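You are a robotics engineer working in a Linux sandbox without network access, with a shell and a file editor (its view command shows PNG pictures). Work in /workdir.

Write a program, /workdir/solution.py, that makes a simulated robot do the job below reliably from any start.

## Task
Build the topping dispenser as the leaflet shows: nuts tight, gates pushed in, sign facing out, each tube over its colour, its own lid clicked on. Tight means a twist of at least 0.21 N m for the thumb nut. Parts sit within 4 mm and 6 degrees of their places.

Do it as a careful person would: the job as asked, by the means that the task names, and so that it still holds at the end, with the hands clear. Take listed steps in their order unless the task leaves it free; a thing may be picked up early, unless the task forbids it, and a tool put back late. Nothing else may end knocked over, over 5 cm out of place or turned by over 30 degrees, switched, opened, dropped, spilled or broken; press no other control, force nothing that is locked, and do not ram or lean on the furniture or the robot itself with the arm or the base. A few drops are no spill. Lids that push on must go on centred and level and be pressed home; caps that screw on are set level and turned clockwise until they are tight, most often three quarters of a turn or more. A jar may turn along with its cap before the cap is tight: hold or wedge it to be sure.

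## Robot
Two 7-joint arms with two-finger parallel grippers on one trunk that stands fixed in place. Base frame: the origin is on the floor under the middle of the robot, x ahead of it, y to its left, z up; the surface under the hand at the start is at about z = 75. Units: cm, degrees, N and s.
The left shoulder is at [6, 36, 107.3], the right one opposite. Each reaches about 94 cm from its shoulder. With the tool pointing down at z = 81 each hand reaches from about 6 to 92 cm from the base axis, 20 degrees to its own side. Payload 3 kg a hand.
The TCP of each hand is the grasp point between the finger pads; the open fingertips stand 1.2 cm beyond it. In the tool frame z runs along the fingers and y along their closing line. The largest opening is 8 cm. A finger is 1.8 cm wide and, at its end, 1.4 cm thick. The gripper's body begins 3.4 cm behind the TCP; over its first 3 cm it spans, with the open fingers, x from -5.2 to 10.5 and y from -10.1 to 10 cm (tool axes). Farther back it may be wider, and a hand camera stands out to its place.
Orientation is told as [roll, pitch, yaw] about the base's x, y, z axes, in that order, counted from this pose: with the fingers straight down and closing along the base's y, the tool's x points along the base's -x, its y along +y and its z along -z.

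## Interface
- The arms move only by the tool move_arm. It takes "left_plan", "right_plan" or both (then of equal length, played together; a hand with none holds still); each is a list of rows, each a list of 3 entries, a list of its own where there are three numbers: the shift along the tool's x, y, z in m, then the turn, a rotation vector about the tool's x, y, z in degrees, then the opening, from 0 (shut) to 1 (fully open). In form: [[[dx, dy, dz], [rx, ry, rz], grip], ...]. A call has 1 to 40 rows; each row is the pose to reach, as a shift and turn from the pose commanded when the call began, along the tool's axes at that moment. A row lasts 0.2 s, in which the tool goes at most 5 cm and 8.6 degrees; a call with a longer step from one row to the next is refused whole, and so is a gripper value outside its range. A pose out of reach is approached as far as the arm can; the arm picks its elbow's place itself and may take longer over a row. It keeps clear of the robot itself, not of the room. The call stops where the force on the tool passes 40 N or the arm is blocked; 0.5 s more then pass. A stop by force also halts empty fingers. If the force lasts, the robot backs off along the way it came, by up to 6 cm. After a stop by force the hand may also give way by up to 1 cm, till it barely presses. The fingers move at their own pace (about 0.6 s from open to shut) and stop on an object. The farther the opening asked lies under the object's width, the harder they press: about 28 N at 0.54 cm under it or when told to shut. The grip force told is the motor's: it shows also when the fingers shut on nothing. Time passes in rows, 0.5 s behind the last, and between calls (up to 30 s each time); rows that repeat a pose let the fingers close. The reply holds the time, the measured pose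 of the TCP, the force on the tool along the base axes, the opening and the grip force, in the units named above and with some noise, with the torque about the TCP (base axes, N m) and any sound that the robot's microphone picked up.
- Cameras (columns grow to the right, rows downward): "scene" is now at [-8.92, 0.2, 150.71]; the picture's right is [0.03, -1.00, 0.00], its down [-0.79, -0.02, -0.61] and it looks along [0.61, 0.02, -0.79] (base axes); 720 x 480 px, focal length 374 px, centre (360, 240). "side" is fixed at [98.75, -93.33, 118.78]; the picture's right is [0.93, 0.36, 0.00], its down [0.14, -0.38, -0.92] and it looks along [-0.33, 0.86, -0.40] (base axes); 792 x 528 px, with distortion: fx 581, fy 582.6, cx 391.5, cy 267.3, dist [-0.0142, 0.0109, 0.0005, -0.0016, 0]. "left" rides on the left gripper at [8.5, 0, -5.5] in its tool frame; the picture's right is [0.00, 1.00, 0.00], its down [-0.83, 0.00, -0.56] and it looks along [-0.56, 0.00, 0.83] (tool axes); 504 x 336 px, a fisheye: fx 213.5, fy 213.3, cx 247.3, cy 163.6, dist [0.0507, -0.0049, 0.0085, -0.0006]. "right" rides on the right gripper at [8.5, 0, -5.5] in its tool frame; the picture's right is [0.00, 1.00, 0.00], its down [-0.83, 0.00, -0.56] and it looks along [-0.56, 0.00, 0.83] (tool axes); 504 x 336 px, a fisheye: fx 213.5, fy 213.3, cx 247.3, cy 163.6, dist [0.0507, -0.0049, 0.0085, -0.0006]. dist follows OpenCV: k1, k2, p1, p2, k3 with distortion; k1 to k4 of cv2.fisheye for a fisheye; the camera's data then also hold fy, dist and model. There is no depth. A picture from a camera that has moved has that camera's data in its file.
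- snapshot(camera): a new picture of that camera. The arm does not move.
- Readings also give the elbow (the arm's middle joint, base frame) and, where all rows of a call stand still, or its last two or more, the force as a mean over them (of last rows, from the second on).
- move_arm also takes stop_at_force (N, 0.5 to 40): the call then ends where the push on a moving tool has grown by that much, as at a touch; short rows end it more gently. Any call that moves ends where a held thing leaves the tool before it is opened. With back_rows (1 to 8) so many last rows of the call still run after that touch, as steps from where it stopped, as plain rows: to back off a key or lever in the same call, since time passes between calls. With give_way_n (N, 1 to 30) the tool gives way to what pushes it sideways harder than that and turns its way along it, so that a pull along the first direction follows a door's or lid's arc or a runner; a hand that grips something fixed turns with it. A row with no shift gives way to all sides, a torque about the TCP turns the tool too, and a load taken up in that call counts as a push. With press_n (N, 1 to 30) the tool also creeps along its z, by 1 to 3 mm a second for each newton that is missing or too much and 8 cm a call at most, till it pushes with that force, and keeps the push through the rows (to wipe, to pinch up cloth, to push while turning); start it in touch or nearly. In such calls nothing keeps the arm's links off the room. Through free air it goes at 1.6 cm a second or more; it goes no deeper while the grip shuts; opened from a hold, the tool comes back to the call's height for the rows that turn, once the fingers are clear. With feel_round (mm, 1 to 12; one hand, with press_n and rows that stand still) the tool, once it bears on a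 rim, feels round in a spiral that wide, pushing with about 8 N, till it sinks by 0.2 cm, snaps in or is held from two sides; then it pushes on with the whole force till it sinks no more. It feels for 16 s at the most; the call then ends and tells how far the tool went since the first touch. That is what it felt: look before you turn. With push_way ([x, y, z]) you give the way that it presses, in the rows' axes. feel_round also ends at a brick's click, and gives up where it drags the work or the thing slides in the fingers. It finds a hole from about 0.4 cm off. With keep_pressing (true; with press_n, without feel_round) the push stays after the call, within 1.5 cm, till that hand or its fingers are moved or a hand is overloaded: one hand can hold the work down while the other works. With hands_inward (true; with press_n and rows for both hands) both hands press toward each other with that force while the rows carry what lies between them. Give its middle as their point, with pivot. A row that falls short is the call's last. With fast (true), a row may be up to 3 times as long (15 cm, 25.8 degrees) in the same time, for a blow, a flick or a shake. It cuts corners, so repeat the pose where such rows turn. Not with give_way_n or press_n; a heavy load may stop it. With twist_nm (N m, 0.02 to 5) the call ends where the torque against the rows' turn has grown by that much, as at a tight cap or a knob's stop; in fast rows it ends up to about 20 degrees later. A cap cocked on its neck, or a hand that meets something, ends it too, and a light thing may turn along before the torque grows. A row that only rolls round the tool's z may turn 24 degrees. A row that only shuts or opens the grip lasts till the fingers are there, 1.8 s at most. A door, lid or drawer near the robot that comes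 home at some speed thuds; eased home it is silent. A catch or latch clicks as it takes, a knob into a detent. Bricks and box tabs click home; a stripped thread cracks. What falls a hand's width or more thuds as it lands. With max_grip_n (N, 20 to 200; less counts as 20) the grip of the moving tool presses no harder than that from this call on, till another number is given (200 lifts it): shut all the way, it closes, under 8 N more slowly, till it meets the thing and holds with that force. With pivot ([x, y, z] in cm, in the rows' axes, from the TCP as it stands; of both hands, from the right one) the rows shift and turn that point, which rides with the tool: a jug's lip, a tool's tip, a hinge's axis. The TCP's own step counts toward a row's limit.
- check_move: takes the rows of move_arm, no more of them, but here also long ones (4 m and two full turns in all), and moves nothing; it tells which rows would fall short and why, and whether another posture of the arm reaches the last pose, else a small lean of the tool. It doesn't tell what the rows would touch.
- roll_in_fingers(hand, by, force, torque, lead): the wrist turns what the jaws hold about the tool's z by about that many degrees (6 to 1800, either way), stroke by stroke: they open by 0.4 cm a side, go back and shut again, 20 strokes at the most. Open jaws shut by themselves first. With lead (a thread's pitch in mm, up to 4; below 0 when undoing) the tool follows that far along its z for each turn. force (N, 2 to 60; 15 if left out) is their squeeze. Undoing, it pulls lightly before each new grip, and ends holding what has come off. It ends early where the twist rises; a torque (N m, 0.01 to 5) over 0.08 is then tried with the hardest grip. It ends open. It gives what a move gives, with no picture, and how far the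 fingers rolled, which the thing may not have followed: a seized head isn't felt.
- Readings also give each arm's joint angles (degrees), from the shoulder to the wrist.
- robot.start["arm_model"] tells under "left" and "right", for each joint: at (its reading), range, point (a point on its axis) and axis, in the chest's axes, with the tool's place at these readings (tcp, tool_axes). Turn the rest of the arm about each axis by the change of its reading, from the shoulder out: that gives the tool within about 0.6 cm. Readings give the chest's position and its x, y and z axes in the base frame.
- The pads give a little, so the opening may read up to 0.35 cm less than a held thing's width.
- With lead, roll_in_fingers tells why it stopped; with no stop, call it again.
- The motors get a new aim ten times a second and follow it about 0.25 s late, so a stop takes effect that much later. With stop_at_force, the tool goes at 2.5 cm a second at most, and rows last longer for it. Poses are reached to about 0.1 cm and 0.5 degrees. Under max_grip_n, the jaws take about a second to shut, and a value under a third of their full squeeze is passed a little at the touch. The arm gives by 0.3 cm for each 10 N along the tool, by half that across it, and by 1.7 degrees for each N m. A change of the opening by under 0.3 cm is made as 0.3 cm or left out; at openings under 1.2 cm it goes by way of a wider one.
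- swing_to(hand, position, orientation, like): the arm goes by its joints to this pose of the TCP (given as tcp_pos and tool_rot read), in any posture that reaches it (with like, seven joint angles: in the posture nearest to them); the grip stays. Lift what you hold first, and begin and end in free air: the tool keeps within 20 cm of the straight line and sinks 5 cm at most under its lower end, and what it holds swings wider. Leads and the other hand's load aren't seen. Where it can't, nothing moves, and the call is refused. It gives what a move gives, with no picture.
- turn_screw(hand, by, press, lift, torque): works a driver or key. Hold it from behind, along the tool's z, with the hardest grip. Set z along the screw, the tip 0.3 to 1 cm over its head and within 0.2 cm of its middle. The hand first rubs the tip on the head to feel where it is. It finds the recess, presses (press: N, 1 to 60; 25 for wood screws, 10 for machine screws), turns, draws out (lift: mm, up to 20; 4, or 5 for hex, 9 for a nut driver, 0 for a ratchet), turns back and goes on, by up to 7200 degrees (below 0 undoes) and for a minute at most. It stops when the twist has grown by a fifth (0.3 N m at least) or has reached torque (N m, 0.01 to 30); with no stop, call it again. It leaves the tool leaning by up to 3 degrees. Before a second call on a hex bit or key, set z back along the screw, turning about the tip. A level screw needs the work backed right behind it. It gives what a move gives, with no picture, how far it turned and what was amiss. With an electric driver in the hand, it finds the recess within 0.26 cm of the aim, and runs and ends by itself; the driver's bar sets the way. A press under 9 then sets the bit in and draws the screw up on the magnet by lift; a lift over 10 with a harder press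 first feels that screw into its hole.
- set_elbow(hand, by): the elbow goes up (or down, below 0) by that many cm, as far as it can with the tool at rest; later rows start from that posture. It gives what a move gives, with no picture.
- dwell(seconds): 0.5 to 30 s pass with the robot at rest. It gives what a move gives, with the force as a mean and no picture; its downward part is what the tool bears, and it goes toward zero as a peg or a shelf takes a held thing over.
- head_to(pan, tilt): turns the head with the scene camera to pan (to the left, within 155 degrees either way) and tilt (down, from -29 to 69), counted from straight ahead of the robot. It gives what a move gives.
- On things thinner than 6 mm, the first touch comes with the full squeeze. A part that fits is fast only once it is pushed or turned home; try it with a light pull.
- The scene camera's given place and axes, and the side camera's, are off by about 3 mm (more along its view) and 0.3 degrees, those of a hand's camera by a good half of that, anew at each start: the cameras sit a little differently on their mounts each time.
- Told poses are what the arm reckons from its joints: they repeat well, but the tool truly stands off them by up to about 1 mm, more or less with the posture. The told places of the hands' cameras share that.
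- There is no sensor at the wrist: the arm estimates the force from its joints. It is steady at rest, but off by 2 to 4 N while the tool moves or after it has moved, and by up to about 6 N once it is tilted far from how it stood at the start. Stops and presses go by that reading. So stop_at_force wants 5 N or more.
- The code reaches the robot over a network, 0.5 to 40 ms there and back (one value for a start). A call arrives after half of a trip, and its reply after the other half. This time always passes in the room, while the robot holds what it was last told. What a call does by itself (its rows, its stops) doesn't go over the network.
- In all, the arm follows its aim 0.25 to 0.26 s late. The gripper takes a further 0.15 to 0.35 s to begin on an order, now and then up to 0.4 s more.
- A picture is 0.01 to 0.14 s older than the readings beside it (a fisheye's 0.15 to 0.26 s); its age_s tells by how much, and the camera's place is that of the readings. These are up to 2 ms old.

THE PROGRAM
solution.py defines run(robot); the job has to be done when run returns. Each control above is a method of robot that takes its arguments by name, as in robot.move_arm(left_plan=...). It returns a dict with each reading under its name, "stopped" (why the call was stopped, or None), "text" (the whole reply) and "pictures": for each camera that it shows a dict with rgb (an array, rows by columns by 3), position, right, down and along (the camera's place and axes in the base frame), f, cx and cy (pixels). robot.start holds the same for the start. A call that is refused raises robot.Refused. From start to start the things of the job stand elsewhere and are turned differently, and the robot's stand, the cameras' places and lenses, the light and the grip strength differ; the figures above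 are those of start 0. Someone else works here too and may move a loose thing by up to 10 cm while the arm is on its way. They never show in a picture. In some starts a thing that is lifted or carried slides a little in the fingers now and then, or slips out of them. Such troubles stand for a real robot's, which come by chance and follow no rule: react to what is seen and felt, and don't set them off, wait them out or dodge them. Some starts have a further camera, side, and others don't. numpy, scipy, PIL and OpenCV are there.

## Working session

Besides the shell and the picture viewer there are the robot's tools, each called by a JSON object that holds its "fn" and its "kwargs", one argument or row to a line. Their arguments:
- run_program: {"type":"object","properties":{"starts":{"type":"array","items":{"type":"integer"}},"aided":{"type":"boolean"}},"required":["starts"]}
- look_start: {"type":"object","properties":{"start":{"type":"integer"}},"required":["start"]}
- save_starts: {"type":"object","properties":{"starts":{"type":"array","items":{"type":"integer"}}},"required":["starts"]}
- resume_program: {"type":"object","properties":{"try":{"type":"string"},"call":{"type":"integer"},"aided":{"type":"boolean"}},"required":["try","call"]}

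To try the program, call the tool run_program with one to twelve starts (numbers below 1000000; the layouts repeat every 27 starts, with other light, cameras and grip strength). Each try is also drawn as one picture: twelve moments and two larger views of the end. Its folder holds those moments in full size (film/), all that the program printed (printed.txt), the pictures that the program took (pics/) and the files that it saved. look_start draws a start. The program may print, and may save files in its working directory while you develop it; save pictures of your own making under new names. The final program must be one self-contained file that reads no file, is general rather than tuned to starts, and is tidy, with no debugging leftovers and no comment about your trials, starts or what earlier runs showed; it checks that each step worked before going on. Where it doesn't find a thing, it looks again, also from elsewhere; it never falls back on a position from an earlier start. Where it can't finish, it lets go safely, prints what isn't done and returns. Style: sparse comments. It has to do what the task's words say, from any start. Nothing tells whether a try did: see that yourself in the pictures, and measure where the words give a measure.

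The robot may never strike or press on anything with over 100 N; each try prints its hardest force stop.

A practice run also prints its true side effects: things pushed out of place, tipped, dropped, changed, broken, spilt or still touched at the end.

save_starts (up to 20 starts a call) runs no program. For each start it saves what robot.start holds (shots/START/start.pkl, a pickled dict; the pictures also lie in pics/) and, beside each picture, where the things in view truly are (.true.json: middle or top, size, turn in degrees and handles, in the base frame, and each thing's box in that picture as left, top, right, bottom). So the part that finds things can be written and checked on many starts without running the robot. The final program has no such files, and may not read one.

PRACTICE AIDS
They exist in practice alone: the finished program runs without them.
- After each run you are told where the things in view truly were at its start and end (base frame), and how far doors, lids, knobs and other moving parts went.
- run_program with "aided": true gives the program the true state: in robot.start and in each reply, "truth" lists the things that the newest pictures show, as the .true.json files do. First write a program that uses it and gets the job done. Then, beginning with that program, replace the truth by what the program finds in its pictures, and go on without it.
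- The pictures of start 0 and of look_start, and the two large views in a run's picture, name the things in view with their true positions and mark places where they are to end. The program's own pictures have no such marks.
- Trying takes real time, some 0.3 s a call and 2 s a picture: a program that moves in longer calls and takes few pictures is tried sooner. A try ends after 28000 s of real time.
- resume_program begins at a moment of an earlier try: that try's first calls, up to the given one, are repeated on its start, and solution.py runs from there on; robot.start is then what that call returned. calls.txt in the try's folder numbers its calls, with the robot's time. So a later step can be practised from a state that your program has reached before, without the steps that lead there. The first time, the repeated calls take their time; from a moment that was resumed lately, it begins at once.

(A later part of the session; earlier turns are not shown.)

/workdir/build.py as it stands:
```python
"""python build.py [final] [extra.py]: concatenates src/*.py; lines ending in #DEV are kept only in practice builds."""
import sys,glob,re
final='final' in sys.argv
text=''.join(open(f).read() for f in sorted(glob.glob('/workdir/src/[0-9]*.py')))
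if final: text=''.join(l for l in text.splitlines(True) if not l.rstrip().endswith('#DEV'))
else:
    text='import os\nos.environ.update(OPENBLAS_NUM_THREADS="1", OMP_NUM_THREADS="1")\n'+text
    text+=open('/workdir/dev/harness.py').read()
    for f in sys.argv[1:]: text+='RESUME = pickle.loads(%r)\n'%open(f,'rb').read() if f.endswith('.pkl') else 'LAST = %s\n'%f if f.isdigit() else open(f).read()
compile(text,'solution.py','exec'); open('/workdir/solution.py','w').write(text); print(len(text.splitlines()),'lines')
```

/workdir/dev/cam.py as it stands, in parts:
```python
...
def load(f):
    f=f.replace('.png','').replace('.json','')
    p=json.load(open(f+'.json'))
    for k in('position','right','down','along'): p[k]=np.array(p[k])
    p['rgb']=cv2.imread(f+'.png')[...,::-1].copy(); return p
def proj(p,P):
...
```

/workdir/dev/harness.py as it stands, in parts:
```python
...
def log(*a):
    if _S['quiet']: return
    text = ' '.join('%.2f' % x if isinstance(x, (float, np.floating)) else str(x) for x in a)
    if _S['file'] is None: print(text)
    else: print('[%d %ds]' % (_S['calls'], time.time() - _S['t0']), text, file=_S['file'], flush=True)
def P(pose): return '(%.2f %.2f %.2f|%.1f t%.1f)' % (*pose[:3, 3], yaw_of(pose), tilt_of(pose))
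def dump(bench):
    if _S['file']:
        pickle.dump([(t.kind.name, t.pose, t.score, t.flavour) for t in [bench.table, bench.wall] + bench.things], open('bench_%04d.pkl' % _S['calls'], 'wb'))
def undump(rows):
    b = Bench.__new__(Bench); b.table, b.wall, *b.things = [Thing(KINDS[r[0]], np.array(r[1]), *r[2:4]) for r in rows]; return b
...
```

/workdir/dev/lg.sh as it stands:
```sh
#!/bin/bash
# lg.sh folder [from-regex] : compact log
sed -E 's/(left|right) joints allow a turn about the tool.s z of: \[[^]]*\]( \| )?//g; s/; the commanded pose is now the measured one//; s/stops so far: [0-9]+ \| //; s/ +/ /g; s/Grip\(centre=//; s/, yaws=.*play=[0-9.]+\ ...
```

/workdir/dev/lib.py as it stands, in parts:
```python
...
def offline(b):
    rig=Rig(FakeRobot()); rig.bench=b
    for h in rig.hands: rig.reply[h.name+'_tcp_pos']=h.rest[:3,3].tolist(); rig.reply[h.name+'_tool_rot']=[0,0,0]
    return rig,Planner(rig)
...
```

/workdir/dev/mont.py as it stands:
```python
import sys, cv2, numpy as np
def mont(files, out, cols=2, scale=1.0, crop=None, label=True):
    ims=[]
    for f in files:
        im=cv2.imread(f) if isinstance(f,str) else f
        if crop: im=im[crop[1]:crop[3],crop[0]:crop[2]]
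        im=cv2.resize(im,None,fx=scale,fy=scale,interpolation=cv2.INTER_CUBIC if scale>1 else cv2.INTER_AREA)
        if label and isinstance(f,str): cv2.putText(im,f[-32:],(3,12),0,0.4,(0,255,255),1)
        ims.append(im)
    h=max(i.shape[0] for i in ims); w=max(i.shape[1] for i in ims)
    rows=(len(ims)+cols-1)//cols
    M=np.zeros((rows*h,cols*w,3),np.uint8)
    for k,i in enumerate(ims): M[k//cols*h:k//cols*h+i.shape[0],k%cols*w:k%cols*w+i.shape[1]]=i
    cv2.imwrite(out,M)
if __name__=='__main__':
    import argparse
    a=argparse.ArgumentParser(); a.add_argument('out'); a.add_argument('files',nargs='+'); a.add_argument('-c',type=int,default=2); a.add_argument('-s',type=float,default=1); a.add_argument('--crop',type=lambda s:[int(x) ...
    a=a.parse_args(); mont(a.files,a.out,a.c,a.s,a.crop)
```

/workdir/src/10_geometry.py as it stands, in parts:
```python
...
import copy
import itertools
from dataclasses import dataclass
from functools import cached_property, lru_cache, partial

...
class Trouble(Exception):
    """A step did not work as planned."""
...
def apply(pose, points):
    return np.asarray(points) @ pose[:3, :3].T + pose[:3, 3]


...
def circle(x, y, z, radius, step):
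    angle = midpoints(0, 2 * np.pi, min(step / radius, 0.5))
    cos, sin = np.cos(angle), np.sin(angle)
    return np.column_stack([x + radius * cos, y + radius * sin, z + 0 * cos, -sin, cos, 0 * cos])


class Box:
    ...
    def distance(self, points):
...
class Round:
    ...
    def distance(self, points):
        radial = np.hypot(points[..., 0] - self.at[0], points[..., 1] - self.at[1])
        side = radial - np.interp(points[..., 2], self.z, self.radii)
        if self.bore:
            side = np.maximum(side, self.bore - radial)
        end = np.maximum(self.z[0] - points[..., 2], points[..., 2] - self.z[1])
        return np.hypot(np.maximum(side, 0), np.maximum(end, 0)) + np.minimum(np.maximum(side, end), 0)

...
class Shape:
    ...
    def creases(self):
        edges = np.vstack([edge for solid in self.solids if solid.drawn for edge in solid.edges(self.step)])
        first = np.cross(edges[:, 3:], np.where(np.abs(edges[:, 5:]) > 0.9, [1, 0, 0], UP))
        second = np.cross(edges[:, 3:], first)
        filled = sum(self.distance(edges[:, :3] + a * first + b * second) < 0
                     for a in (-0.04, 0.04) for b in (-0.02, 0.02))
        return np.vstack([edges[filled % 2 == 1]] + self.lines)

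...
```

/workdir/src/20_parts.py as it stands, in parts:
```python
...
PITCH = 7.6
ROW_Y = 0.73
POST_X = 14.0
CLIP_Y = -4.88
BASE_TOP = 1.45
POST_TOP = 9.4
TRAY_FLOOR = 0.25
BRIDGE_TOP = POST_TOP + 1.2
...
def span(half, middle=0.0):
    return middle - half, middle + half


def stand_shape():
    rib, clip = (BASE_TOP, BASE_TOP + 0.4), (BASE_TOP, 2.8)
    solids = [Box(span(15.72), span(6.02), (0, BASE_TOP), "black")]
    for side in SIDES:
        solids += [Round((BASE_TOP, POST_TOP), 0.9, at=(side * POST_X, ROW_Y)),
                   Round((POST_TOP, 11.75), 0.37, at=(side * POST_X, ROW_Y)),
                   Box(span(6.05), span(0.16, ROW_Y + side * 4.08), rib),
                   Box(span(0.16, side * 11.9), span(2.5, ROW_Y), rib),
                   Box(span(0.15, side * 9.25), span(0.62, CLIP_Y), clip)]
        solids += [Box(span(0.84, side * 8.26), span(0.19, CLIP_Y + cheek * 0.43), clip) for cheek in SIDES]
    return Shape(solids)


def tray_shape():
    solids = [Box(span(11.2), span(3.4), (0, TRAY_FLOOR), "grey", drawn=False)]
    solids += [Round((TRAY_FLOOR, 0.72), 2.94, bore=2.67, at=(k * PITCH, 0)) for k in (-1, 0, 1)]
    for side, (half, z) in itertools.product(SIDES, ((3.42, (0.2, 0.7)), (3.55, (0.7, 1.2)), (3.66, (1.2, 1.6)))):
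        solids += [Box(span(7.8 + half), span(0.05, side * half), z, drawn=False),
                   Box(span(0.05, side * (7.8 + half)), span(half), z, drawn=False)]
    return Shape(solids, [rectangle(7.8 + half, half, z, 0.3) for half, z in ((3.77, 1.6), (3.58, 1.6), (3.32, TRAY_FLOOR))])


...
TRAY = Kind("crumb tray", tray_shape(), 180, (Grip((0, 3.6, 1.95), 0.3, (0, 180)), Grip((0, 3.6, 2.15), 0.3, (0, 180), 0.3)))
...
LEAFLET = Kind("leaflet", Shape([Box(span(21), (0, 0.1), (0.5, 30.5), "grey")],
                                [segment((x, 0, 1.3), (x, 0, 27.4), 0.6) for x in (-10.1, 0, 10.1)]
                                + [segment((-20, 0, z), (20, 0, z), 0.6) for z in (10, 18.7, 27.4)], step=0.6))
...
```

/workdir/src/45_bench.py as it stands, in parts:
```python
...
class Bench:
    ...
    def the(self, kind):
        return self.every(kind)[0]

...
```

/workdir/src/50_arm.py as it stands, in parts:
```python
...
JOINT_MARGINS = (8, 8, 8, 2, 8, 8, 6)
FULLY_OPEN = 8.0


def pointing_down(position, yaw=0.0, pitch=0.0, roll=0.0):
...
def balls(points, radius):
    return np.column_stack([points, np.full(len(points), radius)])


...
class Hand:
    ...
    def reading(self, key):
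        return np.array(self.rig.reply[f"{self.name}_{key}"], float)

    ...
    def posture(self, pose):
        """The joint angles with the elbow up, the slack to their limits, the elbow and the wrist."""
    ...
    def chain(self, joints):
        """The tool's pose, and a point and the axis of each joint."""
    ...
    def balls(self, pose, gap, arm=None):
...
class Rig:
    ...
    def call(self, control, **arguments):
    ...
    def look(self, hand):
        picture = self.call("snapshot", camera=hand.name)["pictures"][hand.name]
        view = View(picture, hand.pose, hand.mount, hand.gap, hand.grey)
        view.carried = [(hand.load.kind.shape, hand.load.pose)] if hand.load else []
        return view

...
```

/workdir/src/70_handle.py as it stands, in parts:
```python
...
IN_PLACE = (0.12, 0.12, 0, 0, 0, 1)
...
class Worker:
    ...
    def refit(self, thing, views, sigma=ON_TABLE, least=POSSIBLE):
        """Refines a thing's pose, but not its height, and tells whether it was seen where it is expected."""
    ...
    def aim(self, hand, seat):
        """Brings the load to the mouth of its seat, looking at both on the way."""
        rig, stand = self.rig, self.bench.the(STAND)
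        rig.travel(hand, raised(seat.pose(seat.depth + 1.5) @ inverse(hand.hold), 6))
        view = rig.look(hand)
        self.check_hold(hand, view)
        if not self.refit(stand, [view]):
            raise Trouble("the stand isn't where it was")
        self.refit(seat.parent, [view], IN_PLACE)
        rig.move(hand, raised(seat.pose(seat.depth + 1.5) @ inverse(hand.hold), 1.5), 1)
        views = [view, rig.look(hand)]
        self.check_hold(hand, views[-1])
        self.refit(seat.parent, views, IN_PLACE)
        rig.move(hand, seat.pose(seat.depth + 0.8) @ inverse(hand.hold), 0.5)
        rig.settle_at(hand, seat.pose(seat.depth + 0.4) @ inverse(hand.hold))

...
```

```bash
cd /workdir && cat > dev/ed.py <<'EOF'
def ed(p,*pairs):
    p='/workdir/'+p if '/' in p else __import__('glob').glob(f'/workdir/src/{p}*.py')[0]; s=open(p).read()
    for a,b in zip(pairs[::2],pairs[1::2]):
        assert s.count(a)>=1,(p,a); s=s.replace(a,b)
    open(p,'w').write(s)
def cut(p,a,b,new=''):
    p=__import__('glob').glob(f'/workdir/src/{p}*.py')[0]; s=open(p).read(); i=s.index(a); j=s.index(b,i+1) if b else len(s)
    open(p,'w').write(s[:i]+new+s[j:])
EOF
python - <<'EOF'
exec(open('dev/ed.py').read())
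ed('20',"ROW_Y = 0.73","ROW_Y = 0.7","CLIP_Y = -4.88","CLIP_Y = -4.9","BASE_TOP = 1.45","BASE_TOP = 1.6",'span(15.72), span(6.02), (0, BASE_TOP), "black")]','span(15.74), span(6.03), (0, 1.43), "black")]',
 "span(0.16, ROW_Y + side * 4.08)","span(0.14, ROW_Y + side * 4.05)","span(0.16, side * 11.9)","span(0.14, side * 11.85)","TRAY_FLOOR = 0.25","TRAY_FLOOR = 0.4","(0, TRAY_FLOOR)","(0, 0.28)","(TRAY_FLOOR, 0.72)","(0.28, 0.72)","(3.32, TRAY_FLOOR)","(3.32, 0.28)",
 "span(0.19, CLIP_Y + cheek * 0.43)","span(0.16, CLIP_Y + cheek * 0.46)")
ed('10',"import itertools\n","import itertools\nimport time\n")
ed('50','''        picture = self.call("snapshot"''','''        time.sleep(PICTURE_AGE)
        picture = self.call("snapshot"''',"FULLY_OPEN = 8.0\n","FULLY_OPEN = 8.0\nPICTURE_AGE = 0.4\n")
ed('70','''        if not self.refit(stand, [view]):
            raise Trouble("the stand isn't where it was")
        self.refit(seat.parent, [view], IN_PLACE)
''','''        if hand.load.kind is not TRAY:
            if not self.refit(stand, [view]):
                raise Trouble("the stand isn't where it was")
            self.refit(seat.parent, [view], IN_PLACE)
''','''        self.refit(seat.parent, views, IN_PLACE)
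''','''        if hand.load.kind is not TRAY:
            self.refit(seat.parent, views, IN_PLACE)
''')
EOF
python build.py
```

```text
1829 lines
```

{"fn": "run_program", "kwargs": {
  "starts": [10,16]
}}

```text
start 10: the program ran to its end; ended at 161 s after 86 calls; force stops 0; side effects: none; picture: runs/016_start10/film.png
truly, at the start (base frame, cm): dispenser stand middle [63.2, 7.4, 80.9], turned 80.0 degrees; crumb tray middle [82.8, -14.1, 75.8], turned -119.0 degrees; dispenser bridge middle [50.0, 8.4, 75.8], turned 90.0 degrees; topping sign middle [65.3, -22.8, 76.9], turned 98.0 degrees; topping cup middle [59.7, -37.4, 76.6], turned -138.0 degrees; valve body middle [72.6, 47.6, 77.7], turned -49.0 degrees; slide gate middle [80.0, 28.8, 76.3], turned -125.0 degrees; chocolate chip tube middle [49.7, 60.7, 79.6], turned 16.0 degrees; topping cup middle [55.2, -18.7, 76.6], turned 55.0 degrees; valve body middle [57.8, 57.2, 77.7], turned 177.0 degrees; slide gate middle [37.8, 46.6, 76.3], turned -149.0 degrees; sprinkle tube middle [50.0, 31.2, 80.3], turned 90.0 degrees; topping cup middle [52.5, -27.6, 76.6], turned 173.0 degrees; valve body middle [65.1, 48.1, 77.7], turned -3.0 degrees; slide gate middle [82.9, 15.4, 76.3], turned 87.0 degrees; pistachio tube middle [69.7, 33.9, 79.6], turned -69.0 degrees
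truly, at the end (base frame, cm): dispenser stand middle [63.2, 7.4, 80.9], turned 80.0 degrees; crumb tray middle [62.6, 7.5, 77.4], turned -100.0 degrees; dispenser bridge middle [50.0, 8.4, 75.8], turned 90.0 degrees; topping sign middle [65.3, -22.8, 76.9], turned 98.0 degrees; topping cup middle [61.3, 0.1, 78.6], turned -91.0 degrees; valve body middle [72.6, 47.6, 77.7], turned -49.0 degrees; slide gate middle [80.0, 28.8, 76.3], turned -125.0 degrees; chocolate chip tube middle [49.7, 60.7, 79.6], turned 16.0 degrees; topping cup middle [55.2, -18.7, 76.6], turned 55.0 degrees; valve body middle [57.8, 57.2, 77.7], turned 177.0 degrees; slide gate middle [37.8, 46.6, 76.3], turned -149.0 degrees; sprinkle tube middle [50.0, 31.2, 80.3], turned 90.0 degrees; topping cup middle [52.5, -27.6, 76.6], turned 173.0 degrees; valve body middle [65.1, 48.1, 77.7], turned -3.0 degrees; slide gate middle [82.9, 15.4, 76.3], turned 87.0 degrees; pistachio tube middle [69.7, 33.9, 79.6], turned -69.0 degrees
ide_in, most_lean)
                               ~~~~~~~~~~~~^^^^^^^^^^^^^^^^^^^^^^^^^^^^^^^^^^^^^^^^^^^^^^^^^
  File "solution.py", line 1679, in install
    hand = self.take(thing, lambda: direct(thing)).hand
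           ~~~~~~~~~^^^^^^^^^^^^^^^^^^^^^^^^^^^^^^
  File "solution.py", line 1561, in take
    rig.travel(hand, raised(tool, max(hover + 5, TABLE_Z + 12 - tips)))
    ~~~~~~~~~~^^^^^^^^^^^^^^^^^^^^^^^^^^^^^^^^^^^^^^^^^^^^^^^^^^^^^^^^^
  File "solution.py", line 1209, in travel
    raise Trouble(f"the {hand.name} hand has no free way")
<run_path>.Trouble: the left hand has no free way

start 16: the program ran to its end; ended at 218 s after 118 calls; force stops 0; side effects: none; picture: runs/016_start16/film.png
truly, at the start (base frame, cm): dispenser stand middle [61.3, 6.9, 80.9], turned 87.0 degrees; crumb tray middle [83.0, -14.0, 75.8], turned -7.0 degrees; dispenser bridge middle [50.0, 8.4, 75.8], turned 90.0 degrees; topping sign middle [61.2, -21.7, 76.9], turned 91.0 degrees; topping cup middle [78.9, -29.7, 76.6], turned -176.0 degrees; valve body middle [40.5, 42.0, 77.7], turned -135.0 degrees; slide gate middle [68.3, 38.7, 76.3], turned 126.0 degrees; chocolate chip tube middle [70.7, 30.5, 79.6], turned 90.0 degrees; topping cup middle [30.7, -17.1, 76.6], turned -118.0 degrees; valve body middle [91.5, 29.5, 77.7], turned -136.0 degrees; slide gate middle [91.1, 43.4, 76.3], turned -149.0 degrees; sprinkle tube middle [51.4, 30.4, 80.3], turned 93.0 degrees; topping cup middle [44.1, -25.9, 76.6], turned 153.0 degrees; valve body middle [55.9, 55.3, 77.7], turned 174.0 degrees; slide gate middle [79.7, 51.4, 76.3], turned -28.0 degrees; pistachio tube middle [89.4, 20.7, 79.6], turned 56.0 degrees
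truly, at the end (base frame, cm): dispenser stand middle [61.3, 6.9, 80.9], turned 87.0 degrees; crumb tray middle [60.7, 6.9, 77.4], turned 87.0 degrees; dispenser bridge middle [50.0, 8.4, 75.8], turned 90.0 degrees; topping sign middle [61.2, -21.7, 76.9], turned 91.0 degrees; topping cup middle [60.2, -0.8, 78.6], turned -118.0 degrees; valve body middle [40.5, 42.0, 77.7], turned -135.0 degrees; slide gate middle [68.3, 38.7, 76.3], turned 126.0 degrees; chocolate chip tube middle [70.7, 30.5, 79.6], turned 90.0 degrees; topping cup middle [30.7, -17.1, 76.6], turned -118.0 degrees; valve body middle [91.5, 29.5, 77.7], turned -136.0 degrees; slide gate middle [91.1, 43.4, 76.3], turned -149.0 degrees; sprinkle tube middle [51.4, 30.4, 80.3], turned 93.0 degrees; topping cup middle [60.6, 7.0, 78.6], turned 165.0 degrees; valve body middle [55.9, 55.3, 77.7], turned 174.0 degrees; slide gate middle [79.7, 51.4, 76.3], turned -28.0 degrees; pistachio tube middle [89.4, 20.7, 79.6], turned 56.0 degrees
and, raised(tool, hover - 1.5))
    ~~~~~~~~~~~~~^^^^^^^^^^^^^^^^^^^^^^^^^^^^^^^^^
  File "solution.py", line 1134, in settle_at
    self.move(hand, goal)
    ~~~~~~~~~^^^^^^^^^^^^
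  File "solution.py", line 1129, in move
    return self.play({hand: between(hand.pose, goal, step, 7)}, **options)
           ~~~~~~~~~^^^^^^^^^^^^^^^^^^^^^^^^^^^^^^^^^^^^^^^^^^^^^^^^^^^^^^
  File "solution.py", line 1123, in play
    raise Trouble(f"a move was stopped: {stopped}")
<run_path>.Trouble: a move was stopped: stopped in row 1 (right hand): the arm was blocked; the commanded pose is now the measured one
```

```bash
cd /workdir && sed -i 's/s\/ T \\\[\[^\]\]\*\\\]\/\/'"'"'/s\/ T \\[[^]]*\\]\/\/; s\/stopped in row ([0-9]+) \\([a-z ]+\\): the force on the tool changed.*\/TOUCH\/; s\/-?0\\. \/0 \/g; s\/([ [-])0\\.\/\\1.\/g; s\/ t0.0\/\/'"'"'/' dev/lg.sh; cat dev/lg.sh | tail -1; for s in 10 16; do dev/lg.sh runs/016_start$s "STEP 1" | grep '^\['; done; tail -8 runs/016_start16/calls.txt | cut -c1-400
```

```text
sed -E 's/(left|right) joints allow a turn about the tool.s z of: \[[^]]*\]( \| )?//g; s/; the commanded pose is now the measured one//; s/stops so far: [0-9]+ \| //; s/ +/ /g; s/Grip\(centre=//; s/, yaws=.*play=[0-9.]+\)//; s/stop_at_force/saf/; s/move_arm //; s/ [0-9]+s\]/]/; s/ T \[[^]]*\]//; s/stopped in row ([0-9]+) \([a-z ]+\): the force on the tool changed.*/TOUCH/; s/-?0\. /0 /g; s/([ [-])0\./\1./g; s/ t0.0//' $1/log.txt | sed -n "/${2:-.}/,\$p" | cut -c1-${W:-230}
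[33] STEP 1 crumb tray
[33] take crumb tray (82.60 -14.06 75.00|60.8) right (0, 3.6, 2.15), width=0.3 lean 0 1.11
[34] set_elbow {'hand': 'right', 'by': 15} right [63.07, -2.78, 95.0] F [-1.1, .0, 1.2] gap 8.01 right hand out of reach, approached as far as the arm can: row 1
[36] refit crumb tray (82.75 -14.11 75.00|60.6) [ .16 -.05 0 0 0 -.25] .64
[38] refit crumb tray (82.80 -14.06 75.00|60.4) [ .05 .05 0 0 0 -.11] .62
[43] {'saf': 6} right [79.66, -12.3, 77.12] F [.5, -1.3, .9] gap 1.90 
[45] gripped .25 36.8 [ .4 -.4 1.1] [-.01 -.01 -.02 -.14 -.04 -.35]
[48] hold [ .05 -.04] .57 [ .05 -.03 .02 -.55 -.04 -.08] .61 gap .25
[50] hold [ 0 -.] .58 [-.01 0 .02 -.73 .02 -.03] .62 gap .25
[55] {'saf': 7} right [59.02, 8.22, 78.74] F [-1.0, -2.0, 3.4] gap .25 
[55] short .00
[58] seated [.03 .08 .05 .66 .96 .05] .64
[58] STEP 2 cup
[58] take cup (59.66 -37.39 75.00|0.0) right (0, 0, 2.95), width=4.9 lean 0 .90
[60] refit cup (52.48 -27.64 75.00|0.0) [ .03 0 0 0 0 -.01] .74
[60] refit cup (59.63 -37.40 75.00|0.0) [-.03 -.01 0 0 0 0 ] .71
[62] refit cup (52.49 -27.65 75.00|0.0) [ .01 -.01 0 0 0 -.01] .65
[62] refit cup (59.63 -37.40 75.00|0.0) [ .01 -.01 0 0 0 0 ] .66
[67] {'saf': 6} right [59.67, -37.48, 78.0] F [.0, -1.9, 2.0] gap 6.47 
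[71] gripped 4.82 37.0 [-.5 -.7 1.4] [-.02 -.07 .01 .3 0 -.41]
[74] hold [ .04 -.02] .50 [-.09 0 0 -.02 -1.52 0 ] .61 gap 4.79
[74] refit stand (63.35 7.33 75.00|79.3) [ .13 -.01 0 0 0 -.66] .56
[74] refit crumb tray (62.57 7.56 76.60|80.2) [-.09 .09 0 0 0 .94] .64
[76] hold [ 0 -.] .60 [ 0 -.01 -.01 .15 -.04 0 ] .60 gap 4.79
[76] refit crumb tray (62.58 7.54 76.60|80.1) [ .01 -.02 0 0 0 -.08] .60
[81] {'saf': 7} right [61.29, .12, 80.0] F [-1.5, -1.7, 6.8] gap 4.79 
[81] short .05
[84] seated [-.07 -.1 .1 -1.23 -.11 0 ] .65
[84] STEP 3 cup
[84] take cup (55.21 -18.68 75.00|0.0) left (0, 0, 2.95), width=4.9 lean 0 .45
[86] set_elbow {'hand': 'left', 'by': 15} left [46.09, 37.13, 111.93] F [-1.6, .5, -.2] gap 8.01 left hand out of reach, approached as far as the arm can: row 1
[86] Traceback (most recent call last):
[86] end; cpu 37.28
[34] STEP 1 crumb tray
[34] take crumb tray (82.97 -13.98 75.00|172.8) right (0, 3.6, 2.15), width=0.3 lean 0 1.55
[35] set_elbow {'hand': 'right', 'by': 15} right [61.29, -3.17, 94.97] F [-.3, -.2, -2.5] gap 8.00 right hand out of reach, approached as far as the arm can: row 1
[37] refit crumb tray (83.01 -13.98 75.00|172.9) [ .04 -.01 0 0 0 .07] .58
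[39] refit crumb tray (83.08 -14.03 75.00|173.0) [ .07 -.04 0 0 0 .15] .60
[44] {'saf': 6} right [82.62, -17.54, 77.13] F [-.1, -.5, -.6] gap 1.91 
[48] gripped .28 26.8 [ 1.2 -.1 -2. ] [-.04 .06 -.03 .31 .06 .37]
[51] hold [0 .02] .52 [-.01 .03 0 .56 -.22 .35] .50 gap .28
[53] hold [ 0 -.] .54 [-.01 .02 -.01 .47 -.27 .24] .53 gap .28
[56] {'saf': 7} right [64.25, 6.76, 78.72] F [-1.2, -.8, 2.4] gap .28 
[56] short -.00
[59] seated [0 -.01 .11 1.38 .65 -.07] .52
[59] STEP 2 cup
[59] take cup (78.75 -29.80 75.00|0.0) right (0, 0, 2.95), width=4.9 lean 0 .83
[61] refit cup (78.89 -29.68 75.00|0.0) [.15 .12 0 0 0 .01] .67
[63] refit cup (78.88 -29.56 75.00|0.0) [-.01 .13 0 0 0 0 ] .58
[68] {'saf': 6} right [78.88, -29.54, 78.01] F [-.1, .1, -2.5] gap 6.48 
[72] gripped 4.82 26.9 [-1. 1. -1.5] [ .03 -.09 -.05 -.2 .2 -.32]
[75] hold [-.01 .01] .42 [-.11 .01 -.03 .02 -1.53 0 ] .50 gap 4.82
[75] refit stand (61.38 6.97 75.00|86.4) [ .07 .04 0 0 0 -.41] .49
[75] refit crumb tray (60.56 6.95 76.60|87.4) [-.13 -.06 0 0 0 .95] .59
[77] hold [-.04 -.01] .49 [-.09 -.01 -.02 .05 -1.44 0 ] .55 gap 4.82
[77] refit crumb tray (60.52 6.90 76.60|87.3) [-.04 -.05 0 0 0 -.07] .54
[82] {'saf': 7} right [60.21, -.77, 79.91] F [-1.3, -.7, .0] gap 4.82 TOUCH
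[82] short -.04
[85] seated [ .03 -.2 .05 -.84 -.81 0 ] .60
[85] STEP 3 cup
[85] take cup (44.09 -26.03 75.00|0.0) right (0, 0, 2.95), width=4.9 lean 10 1.00
[87] refit green lid (41.93 -36.37 75.00|0.0) [-.12 -.05 0 0 0 0 ] .69
[87] refit brown lid (43.70 -14.79 75.00|-.0) [-.11 -.09 0 0 0 .01] .71
[87] refit pink lid (54.30 -18.97 75.00|-.0) [-.08 -.1 0 0 0 0 ] .70
[87] refit cup (44.06 -25.91 75.00|0.0) [-.03 .13 0 0 0 .01] .68
[89] refit green lid (41.94 -36.30 75.00|0.0) [0 .07 0 0 0 0 ] .65
[89] refit brown lid (43.74 -14.72 75.00|-.0) [.04 .07 0 0 0 0 ] .70
[89] refit pink lid (54.36 -18.92 75.00|-.0) [.06 .05 0 0 0 0 ] .75
[89] refit cup (44.11 -25.86 75.00|0.0) [.05 .05 0 0 0 0 ] .62
[94] {'saf': 6} right [44.06, -25.87, 77.89] F [1.0, .8, -1.7] gap 6.50 
[98] gripped 4.84 27.3 [ 0 .5 -2.8] [ .04 -.02 -.06 -.35 -.2 .05]
[101] hold [ .08 -.01] .48 [-.03 0 -.04 -.45 -1.71 -.02] .58 gap 4.84
[101] refit stand (61.25 7.01 75.00|86.8) [-.13 .04 0 0 0 .4 ] .46
[101] refit crumb tray (60.62 6.94 76.60|86.9) [ .23 .01 0 0 0 -.84] .53
[103] hold [0 .01] .57 [-.01 .02 .02 -.31 .21 -.02] .57 gap 4.84
[103] refit crumb tray (60.62 6.94 76.60|86.9) [0 0 0 0 0 .] .52
[108] {'saf': 7} right [60.71, 7.04, 79.95] F [.9, .8, -1.8] gap 4.84 TOUCH
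[108] short .03
[111] seated [ .06 .08 -.07 .98 -1.17 0 ] .64
[111] STEP 4 cup
[111] take cup (30.52 -17.28 75.00|0.0) right (0, 0, 3.25), width=4.9 lean 20 5.47
[114] refit cup (30.72 -17.08 75.00|0.0) [.2 .2 0 0 0 .01] .65
[116] refit cup (30.75 -17.08 75.00|0.0) [.03 0 0 0 0 .01] .59
[118] {} right [30.82, -17.07, 81.31] F [.0, .1, -1.5] gap 6.50 the right forearm leant on something, up to 35 N | stopped in row 1 (right hand): the arm was blocked
[118] Traceback (most recent call last):
[118] end; cpu 47.47
111 196.1 s snapshot
112 210.0 s move_arm
113 212.6 s move_arm
114 213.0 s snapshot
115 214.6 s move_arm
116 215.1 s snapshot
117 216.7 s move_arm
118 217.6 s move_arm
```

```bash
cd /workdir && ls runs/016_start16/film; python - <<'EOF'
import cv2
im=cv2.imread('runs/016_start16/film.png'); print(im.shape); h=im.shape[0]; cv2.imwrite('/tmp/m.png',im[int(h*.58):])
EOF
```

```text
00_0s.png
01_14s.png
02_43s.png
03_65s.png
04_85s.png
05_96s.png
06_109s.png
07_128s.png
08_146s.png
09_174s.png
10_194s.png
11_218s.png
(1000, 1280, 3)
```

View /tmp/m.png

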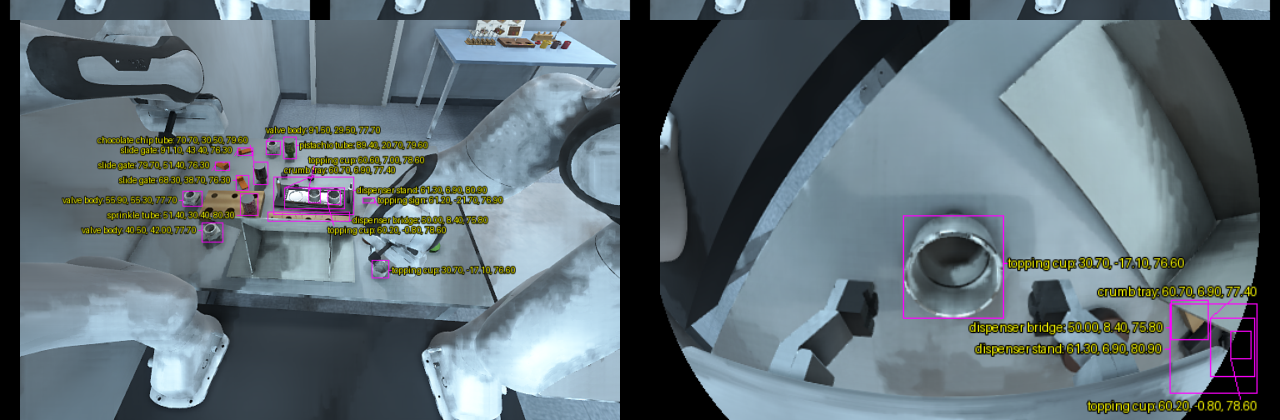

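```bash
cd /workdir && cat > /tmp/probe.py <<'EOF'

def practice(robot):
    r = robot.start
    for k in r:
        if k.startswith('right') or k.startswith('left'): log(k, r[k])
    pickle.dump({k: v for k, v in r.items() if k != 'pictures'}, open('start.pkl', 'wb'))
    robot.head_to(pan=-15, tilt=48)
    for c in ('scene', 'side', 'left'):
        try: robot.snapshot(camera=c)
        except Exception as e: log(e)
EOF
python build.py /tmp/probe.py
```

```text
1839 lines
```

{"fn": "resume_program", "kwargs": {
  "try": "016_start16",
  "call": 118
}}

```text
start 16: the program ran to its end; ended at 219 s after 4 calls; force stops 0; side effects: none; picture: runs/017_start16/film.png
truly, at the start (base frame, cm): dispenser stand middle [61.3, 6.9, 80.9], turned 87.0 degrees; crumb tray middle [83.0, -14.0, 75.8], turned -7.0 degrees; dispenser bridge middle [50.0, 8.4, 75.8], turned 90.0 degrees; topping sign middle [61.2, -21.7, 76.9], turned 91.0 degrees; topping cup middle [78.9, -29.7, 76.6], turned -176.0 degrees; valve body middle [40.5, 42.0, 77.7], turned -135.0 degrees; slide gate middle [68.3, 38.7, 76.3], turned 126.0 degrees; chocolate chip tube middle [70.7, 30.5, 79.6], turned 90.0 degrees; topping cup middle [30.7, -17.1, 76.6], turned -118.0 degrees; valve body middle [91.5, 29.5, 77.7], turned -136.0 degrees; slide gate middle [91.1, 43.4, 76.3], turned -149.0 degrees; sprinkle tube middle [51.4, 30.4, 80.3], turned 93.0 degrees; topping cup middle [44.1, -25.9, 76.6], turned 153.0 degrees; valve body middle [55.9, 55.3, 77.7], turned 174.0 degrees; slide gate middle [79.7, 51.4, 76.3], turned -28.0 degrees; pistachio tube middle [89.4, 20.7, 79.6], turned 56.0 degrees
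truly, at the end (base frame, cm): dispenser stand middle [61.3, 6.9, 80.9], turned 87.0 degrees; crumb tray middle [60.7, 6.9, 77.4], turned 87.0 degrees; dispenser bridge middle [50.0, 8.4, 75.8], turned 90.0 degrees; topping sign middle [61.2, -21.7, 76.9], turned 91.0 degrees; topping cup middle [60.2, -0.8, 78.6], turned -118.0 degrees; valve body middle [40.5, 42.0, 77.7], turned -135.0 degrees; slide gate middle [68.3, 38.7, 76.3], turned 126.0 degrees; chocolate chip tube middle [70.7, 30.5, 79.6], turned 90.0 degrees; topping cup middle [30.7, -17.1, 76.6], turned -118.0 degrees; valve body middle [91.5, 29.5, 77.7], turned -136.0 degrees; slide gate middle [91.1, 43.4, 76.3], turned -149.0 degrees; sprinkle tube middle [51.4, 30.4, 80.3], turned 93.0 degrees; topping cup middle [60.6, 7.0, 78.6], turned 165.0 degrees; valve body middle [55.9, 55.3, 77.7], turned 174.0 degrees; slide gate middle [79.7, 51.4, 76.3], turned -28.0 degrees; pistachio tube middle [89.4, 20.7, 79.6], turned 56.0 degrees
```

```bash
cd /workdir && ls runs/017_start16/pics/*.png; grep -E "joint|elbow" runs/017_start16/log.txt; cat > /tmp/t4.py <<'EOF'
exec(open('/workdir/dev/lib.py').read())
from cam import proj
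b=undump(pickle.load(open('runs/016_start16/state_04.pkl','rb'))['things']); rig,pl=offline(b)
rig.reply.update(pickle.load(open('runs/017_start16/start.pkl','rb'))); h=rig.hands[1]
print(h.posture(h.pose)); T,pts,ax=h.chain(h.reading('joint angles')); print(pts)
L=b.the(LEAFLET); print(P(L.pose),apply(L.pose,[(-21,0,30.5),(21,0,30.5)]))
for arm in(None,(pts[3],pts[4])):
    own=h.balls(h.pose,6.5,arm); d=L.distance(own[:,:3])-own[:,3]; print(d.min(),d.argmin()-len(own),d[-14:])
ims=[]
for f in sorted(glob.glob('runs/017_start16/pics/00[1-9]*s*.png')):
    p=load(f); im=cv2.resize(p['rgb'][...,::-1],None,fx=1.3,fy=1.3)
    for q in own[-14:]:
        u=proj(p,q[:3])*1.3; cv2.circle(im,tuple(u.astype(int).tolist()),int(1.3*p['f']*q[3]/((q[:3]-p['position'])@p['along'])),(0,255,0))
    for q in apply(L.pose,L.kind.shape.creases[:,:3]): cv2.circle(im,tuple((proj(p,q)*1.3).astype(int).tolist()),0,(0,0,255))
    ims.append(im)
mont(ims,'/tmp/m.png',2)
EOF
python /tmp/t4.py
```

```text
runs/017_start16/pics/144_scene.png
runs/017_start16/pics/145_side.png
runs/017_start16/pics/146_left.png
[0 0s] left_joint angles [11.7, -28.5, -11.5, 139.2, -5.8, 69.1, 3.8]
[0 0s] left_elbow [-1.48, 39.2, 138.9]
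[0 0s] right_joint angles [38.2, 2.0, -2.6, 164.1, 50.2, 26.4, 32.5]
[0 0s] right_elbow [13.6, -30.51, 138.6]
[0 0s] right joints allow a turn about the tool's z of [80.0, -240.0]
([np.float64(34.187632853095955), np.float64(1.1283417177936617), 0, np.float64(164.95191935993432), np.float64(49.21456290198099), np.float64(26.554441506409347), np.float64(32.108032120106145)], np.float64(2.6933131907933188), array([ 13.32, -31.04, 138.73]), array([ 27.58, -21.35, 103.43]))
[[  5.98 -36.01 107.29]
 [  5.98 -36.01 107.29]
 [  6.85 -35.33 138.87]
 [ 13.56 -30.53 138.58]
 [ 27.59 -20.55 103.29]
 [ 27.59 -20.55 103.29]
 [ 33.22 -19.5   90.67]]
(44.75 11.91 75.00|90.3 t30.0) [[ 29.61  -9.17 101.41]
 [ 29.39  32.83 101.41]]
0.05969657338729062 -757 [ 5.71  8.54 12.23 16.38 20.78 25.33 29.97 34.67 39.42  3.03  6.72 11.05 15.62 20.32]
0.05969657338729062 -757 [ 4.9   7.8  11.57 15.79 20.23 24.82 29.49 34.21 38.98  2.64  6.35 10.69 15.29 20.  ]Traceback (most recent call last):
  File "/tmp/t4.py", line 16, in <module>
    mont(ims,'/tmp/m.png',2)
    ~~~~^^^^^^^^^^^^^^^^^^^^
  File "/workdir/dev/mont.py", line 10, in mont
    h=max(i.shape[0] for i in ims); w=max(i.shape[1] for i in ims)
ValueError: max() iterable argument is empty
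```

View /tmp/m.png

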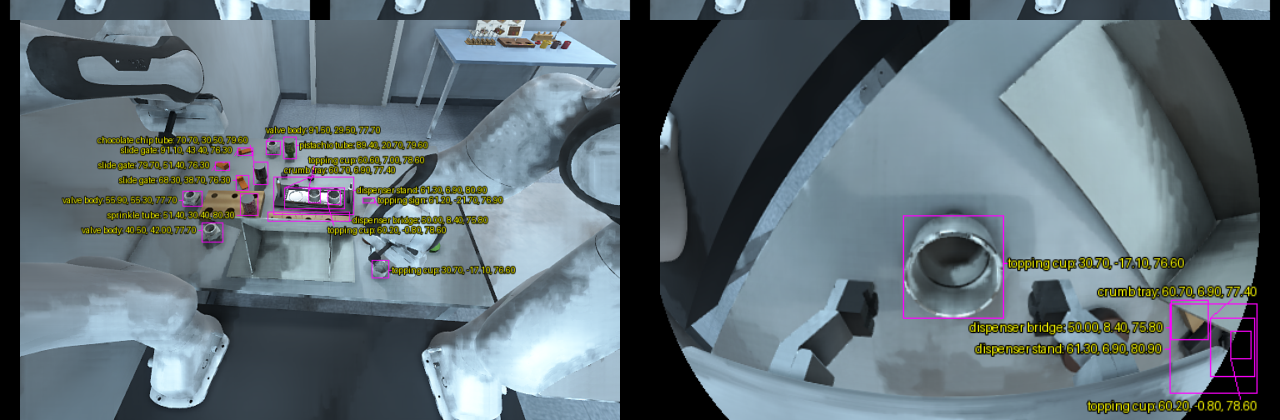

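```bash
cd /workdir && sed -i 's/00\[1-9\]\*s\*.png/1*_s*.png/' /tmp/t4.py; python /tmp/t4.py >/dev/null
```

```text
(no output)
```

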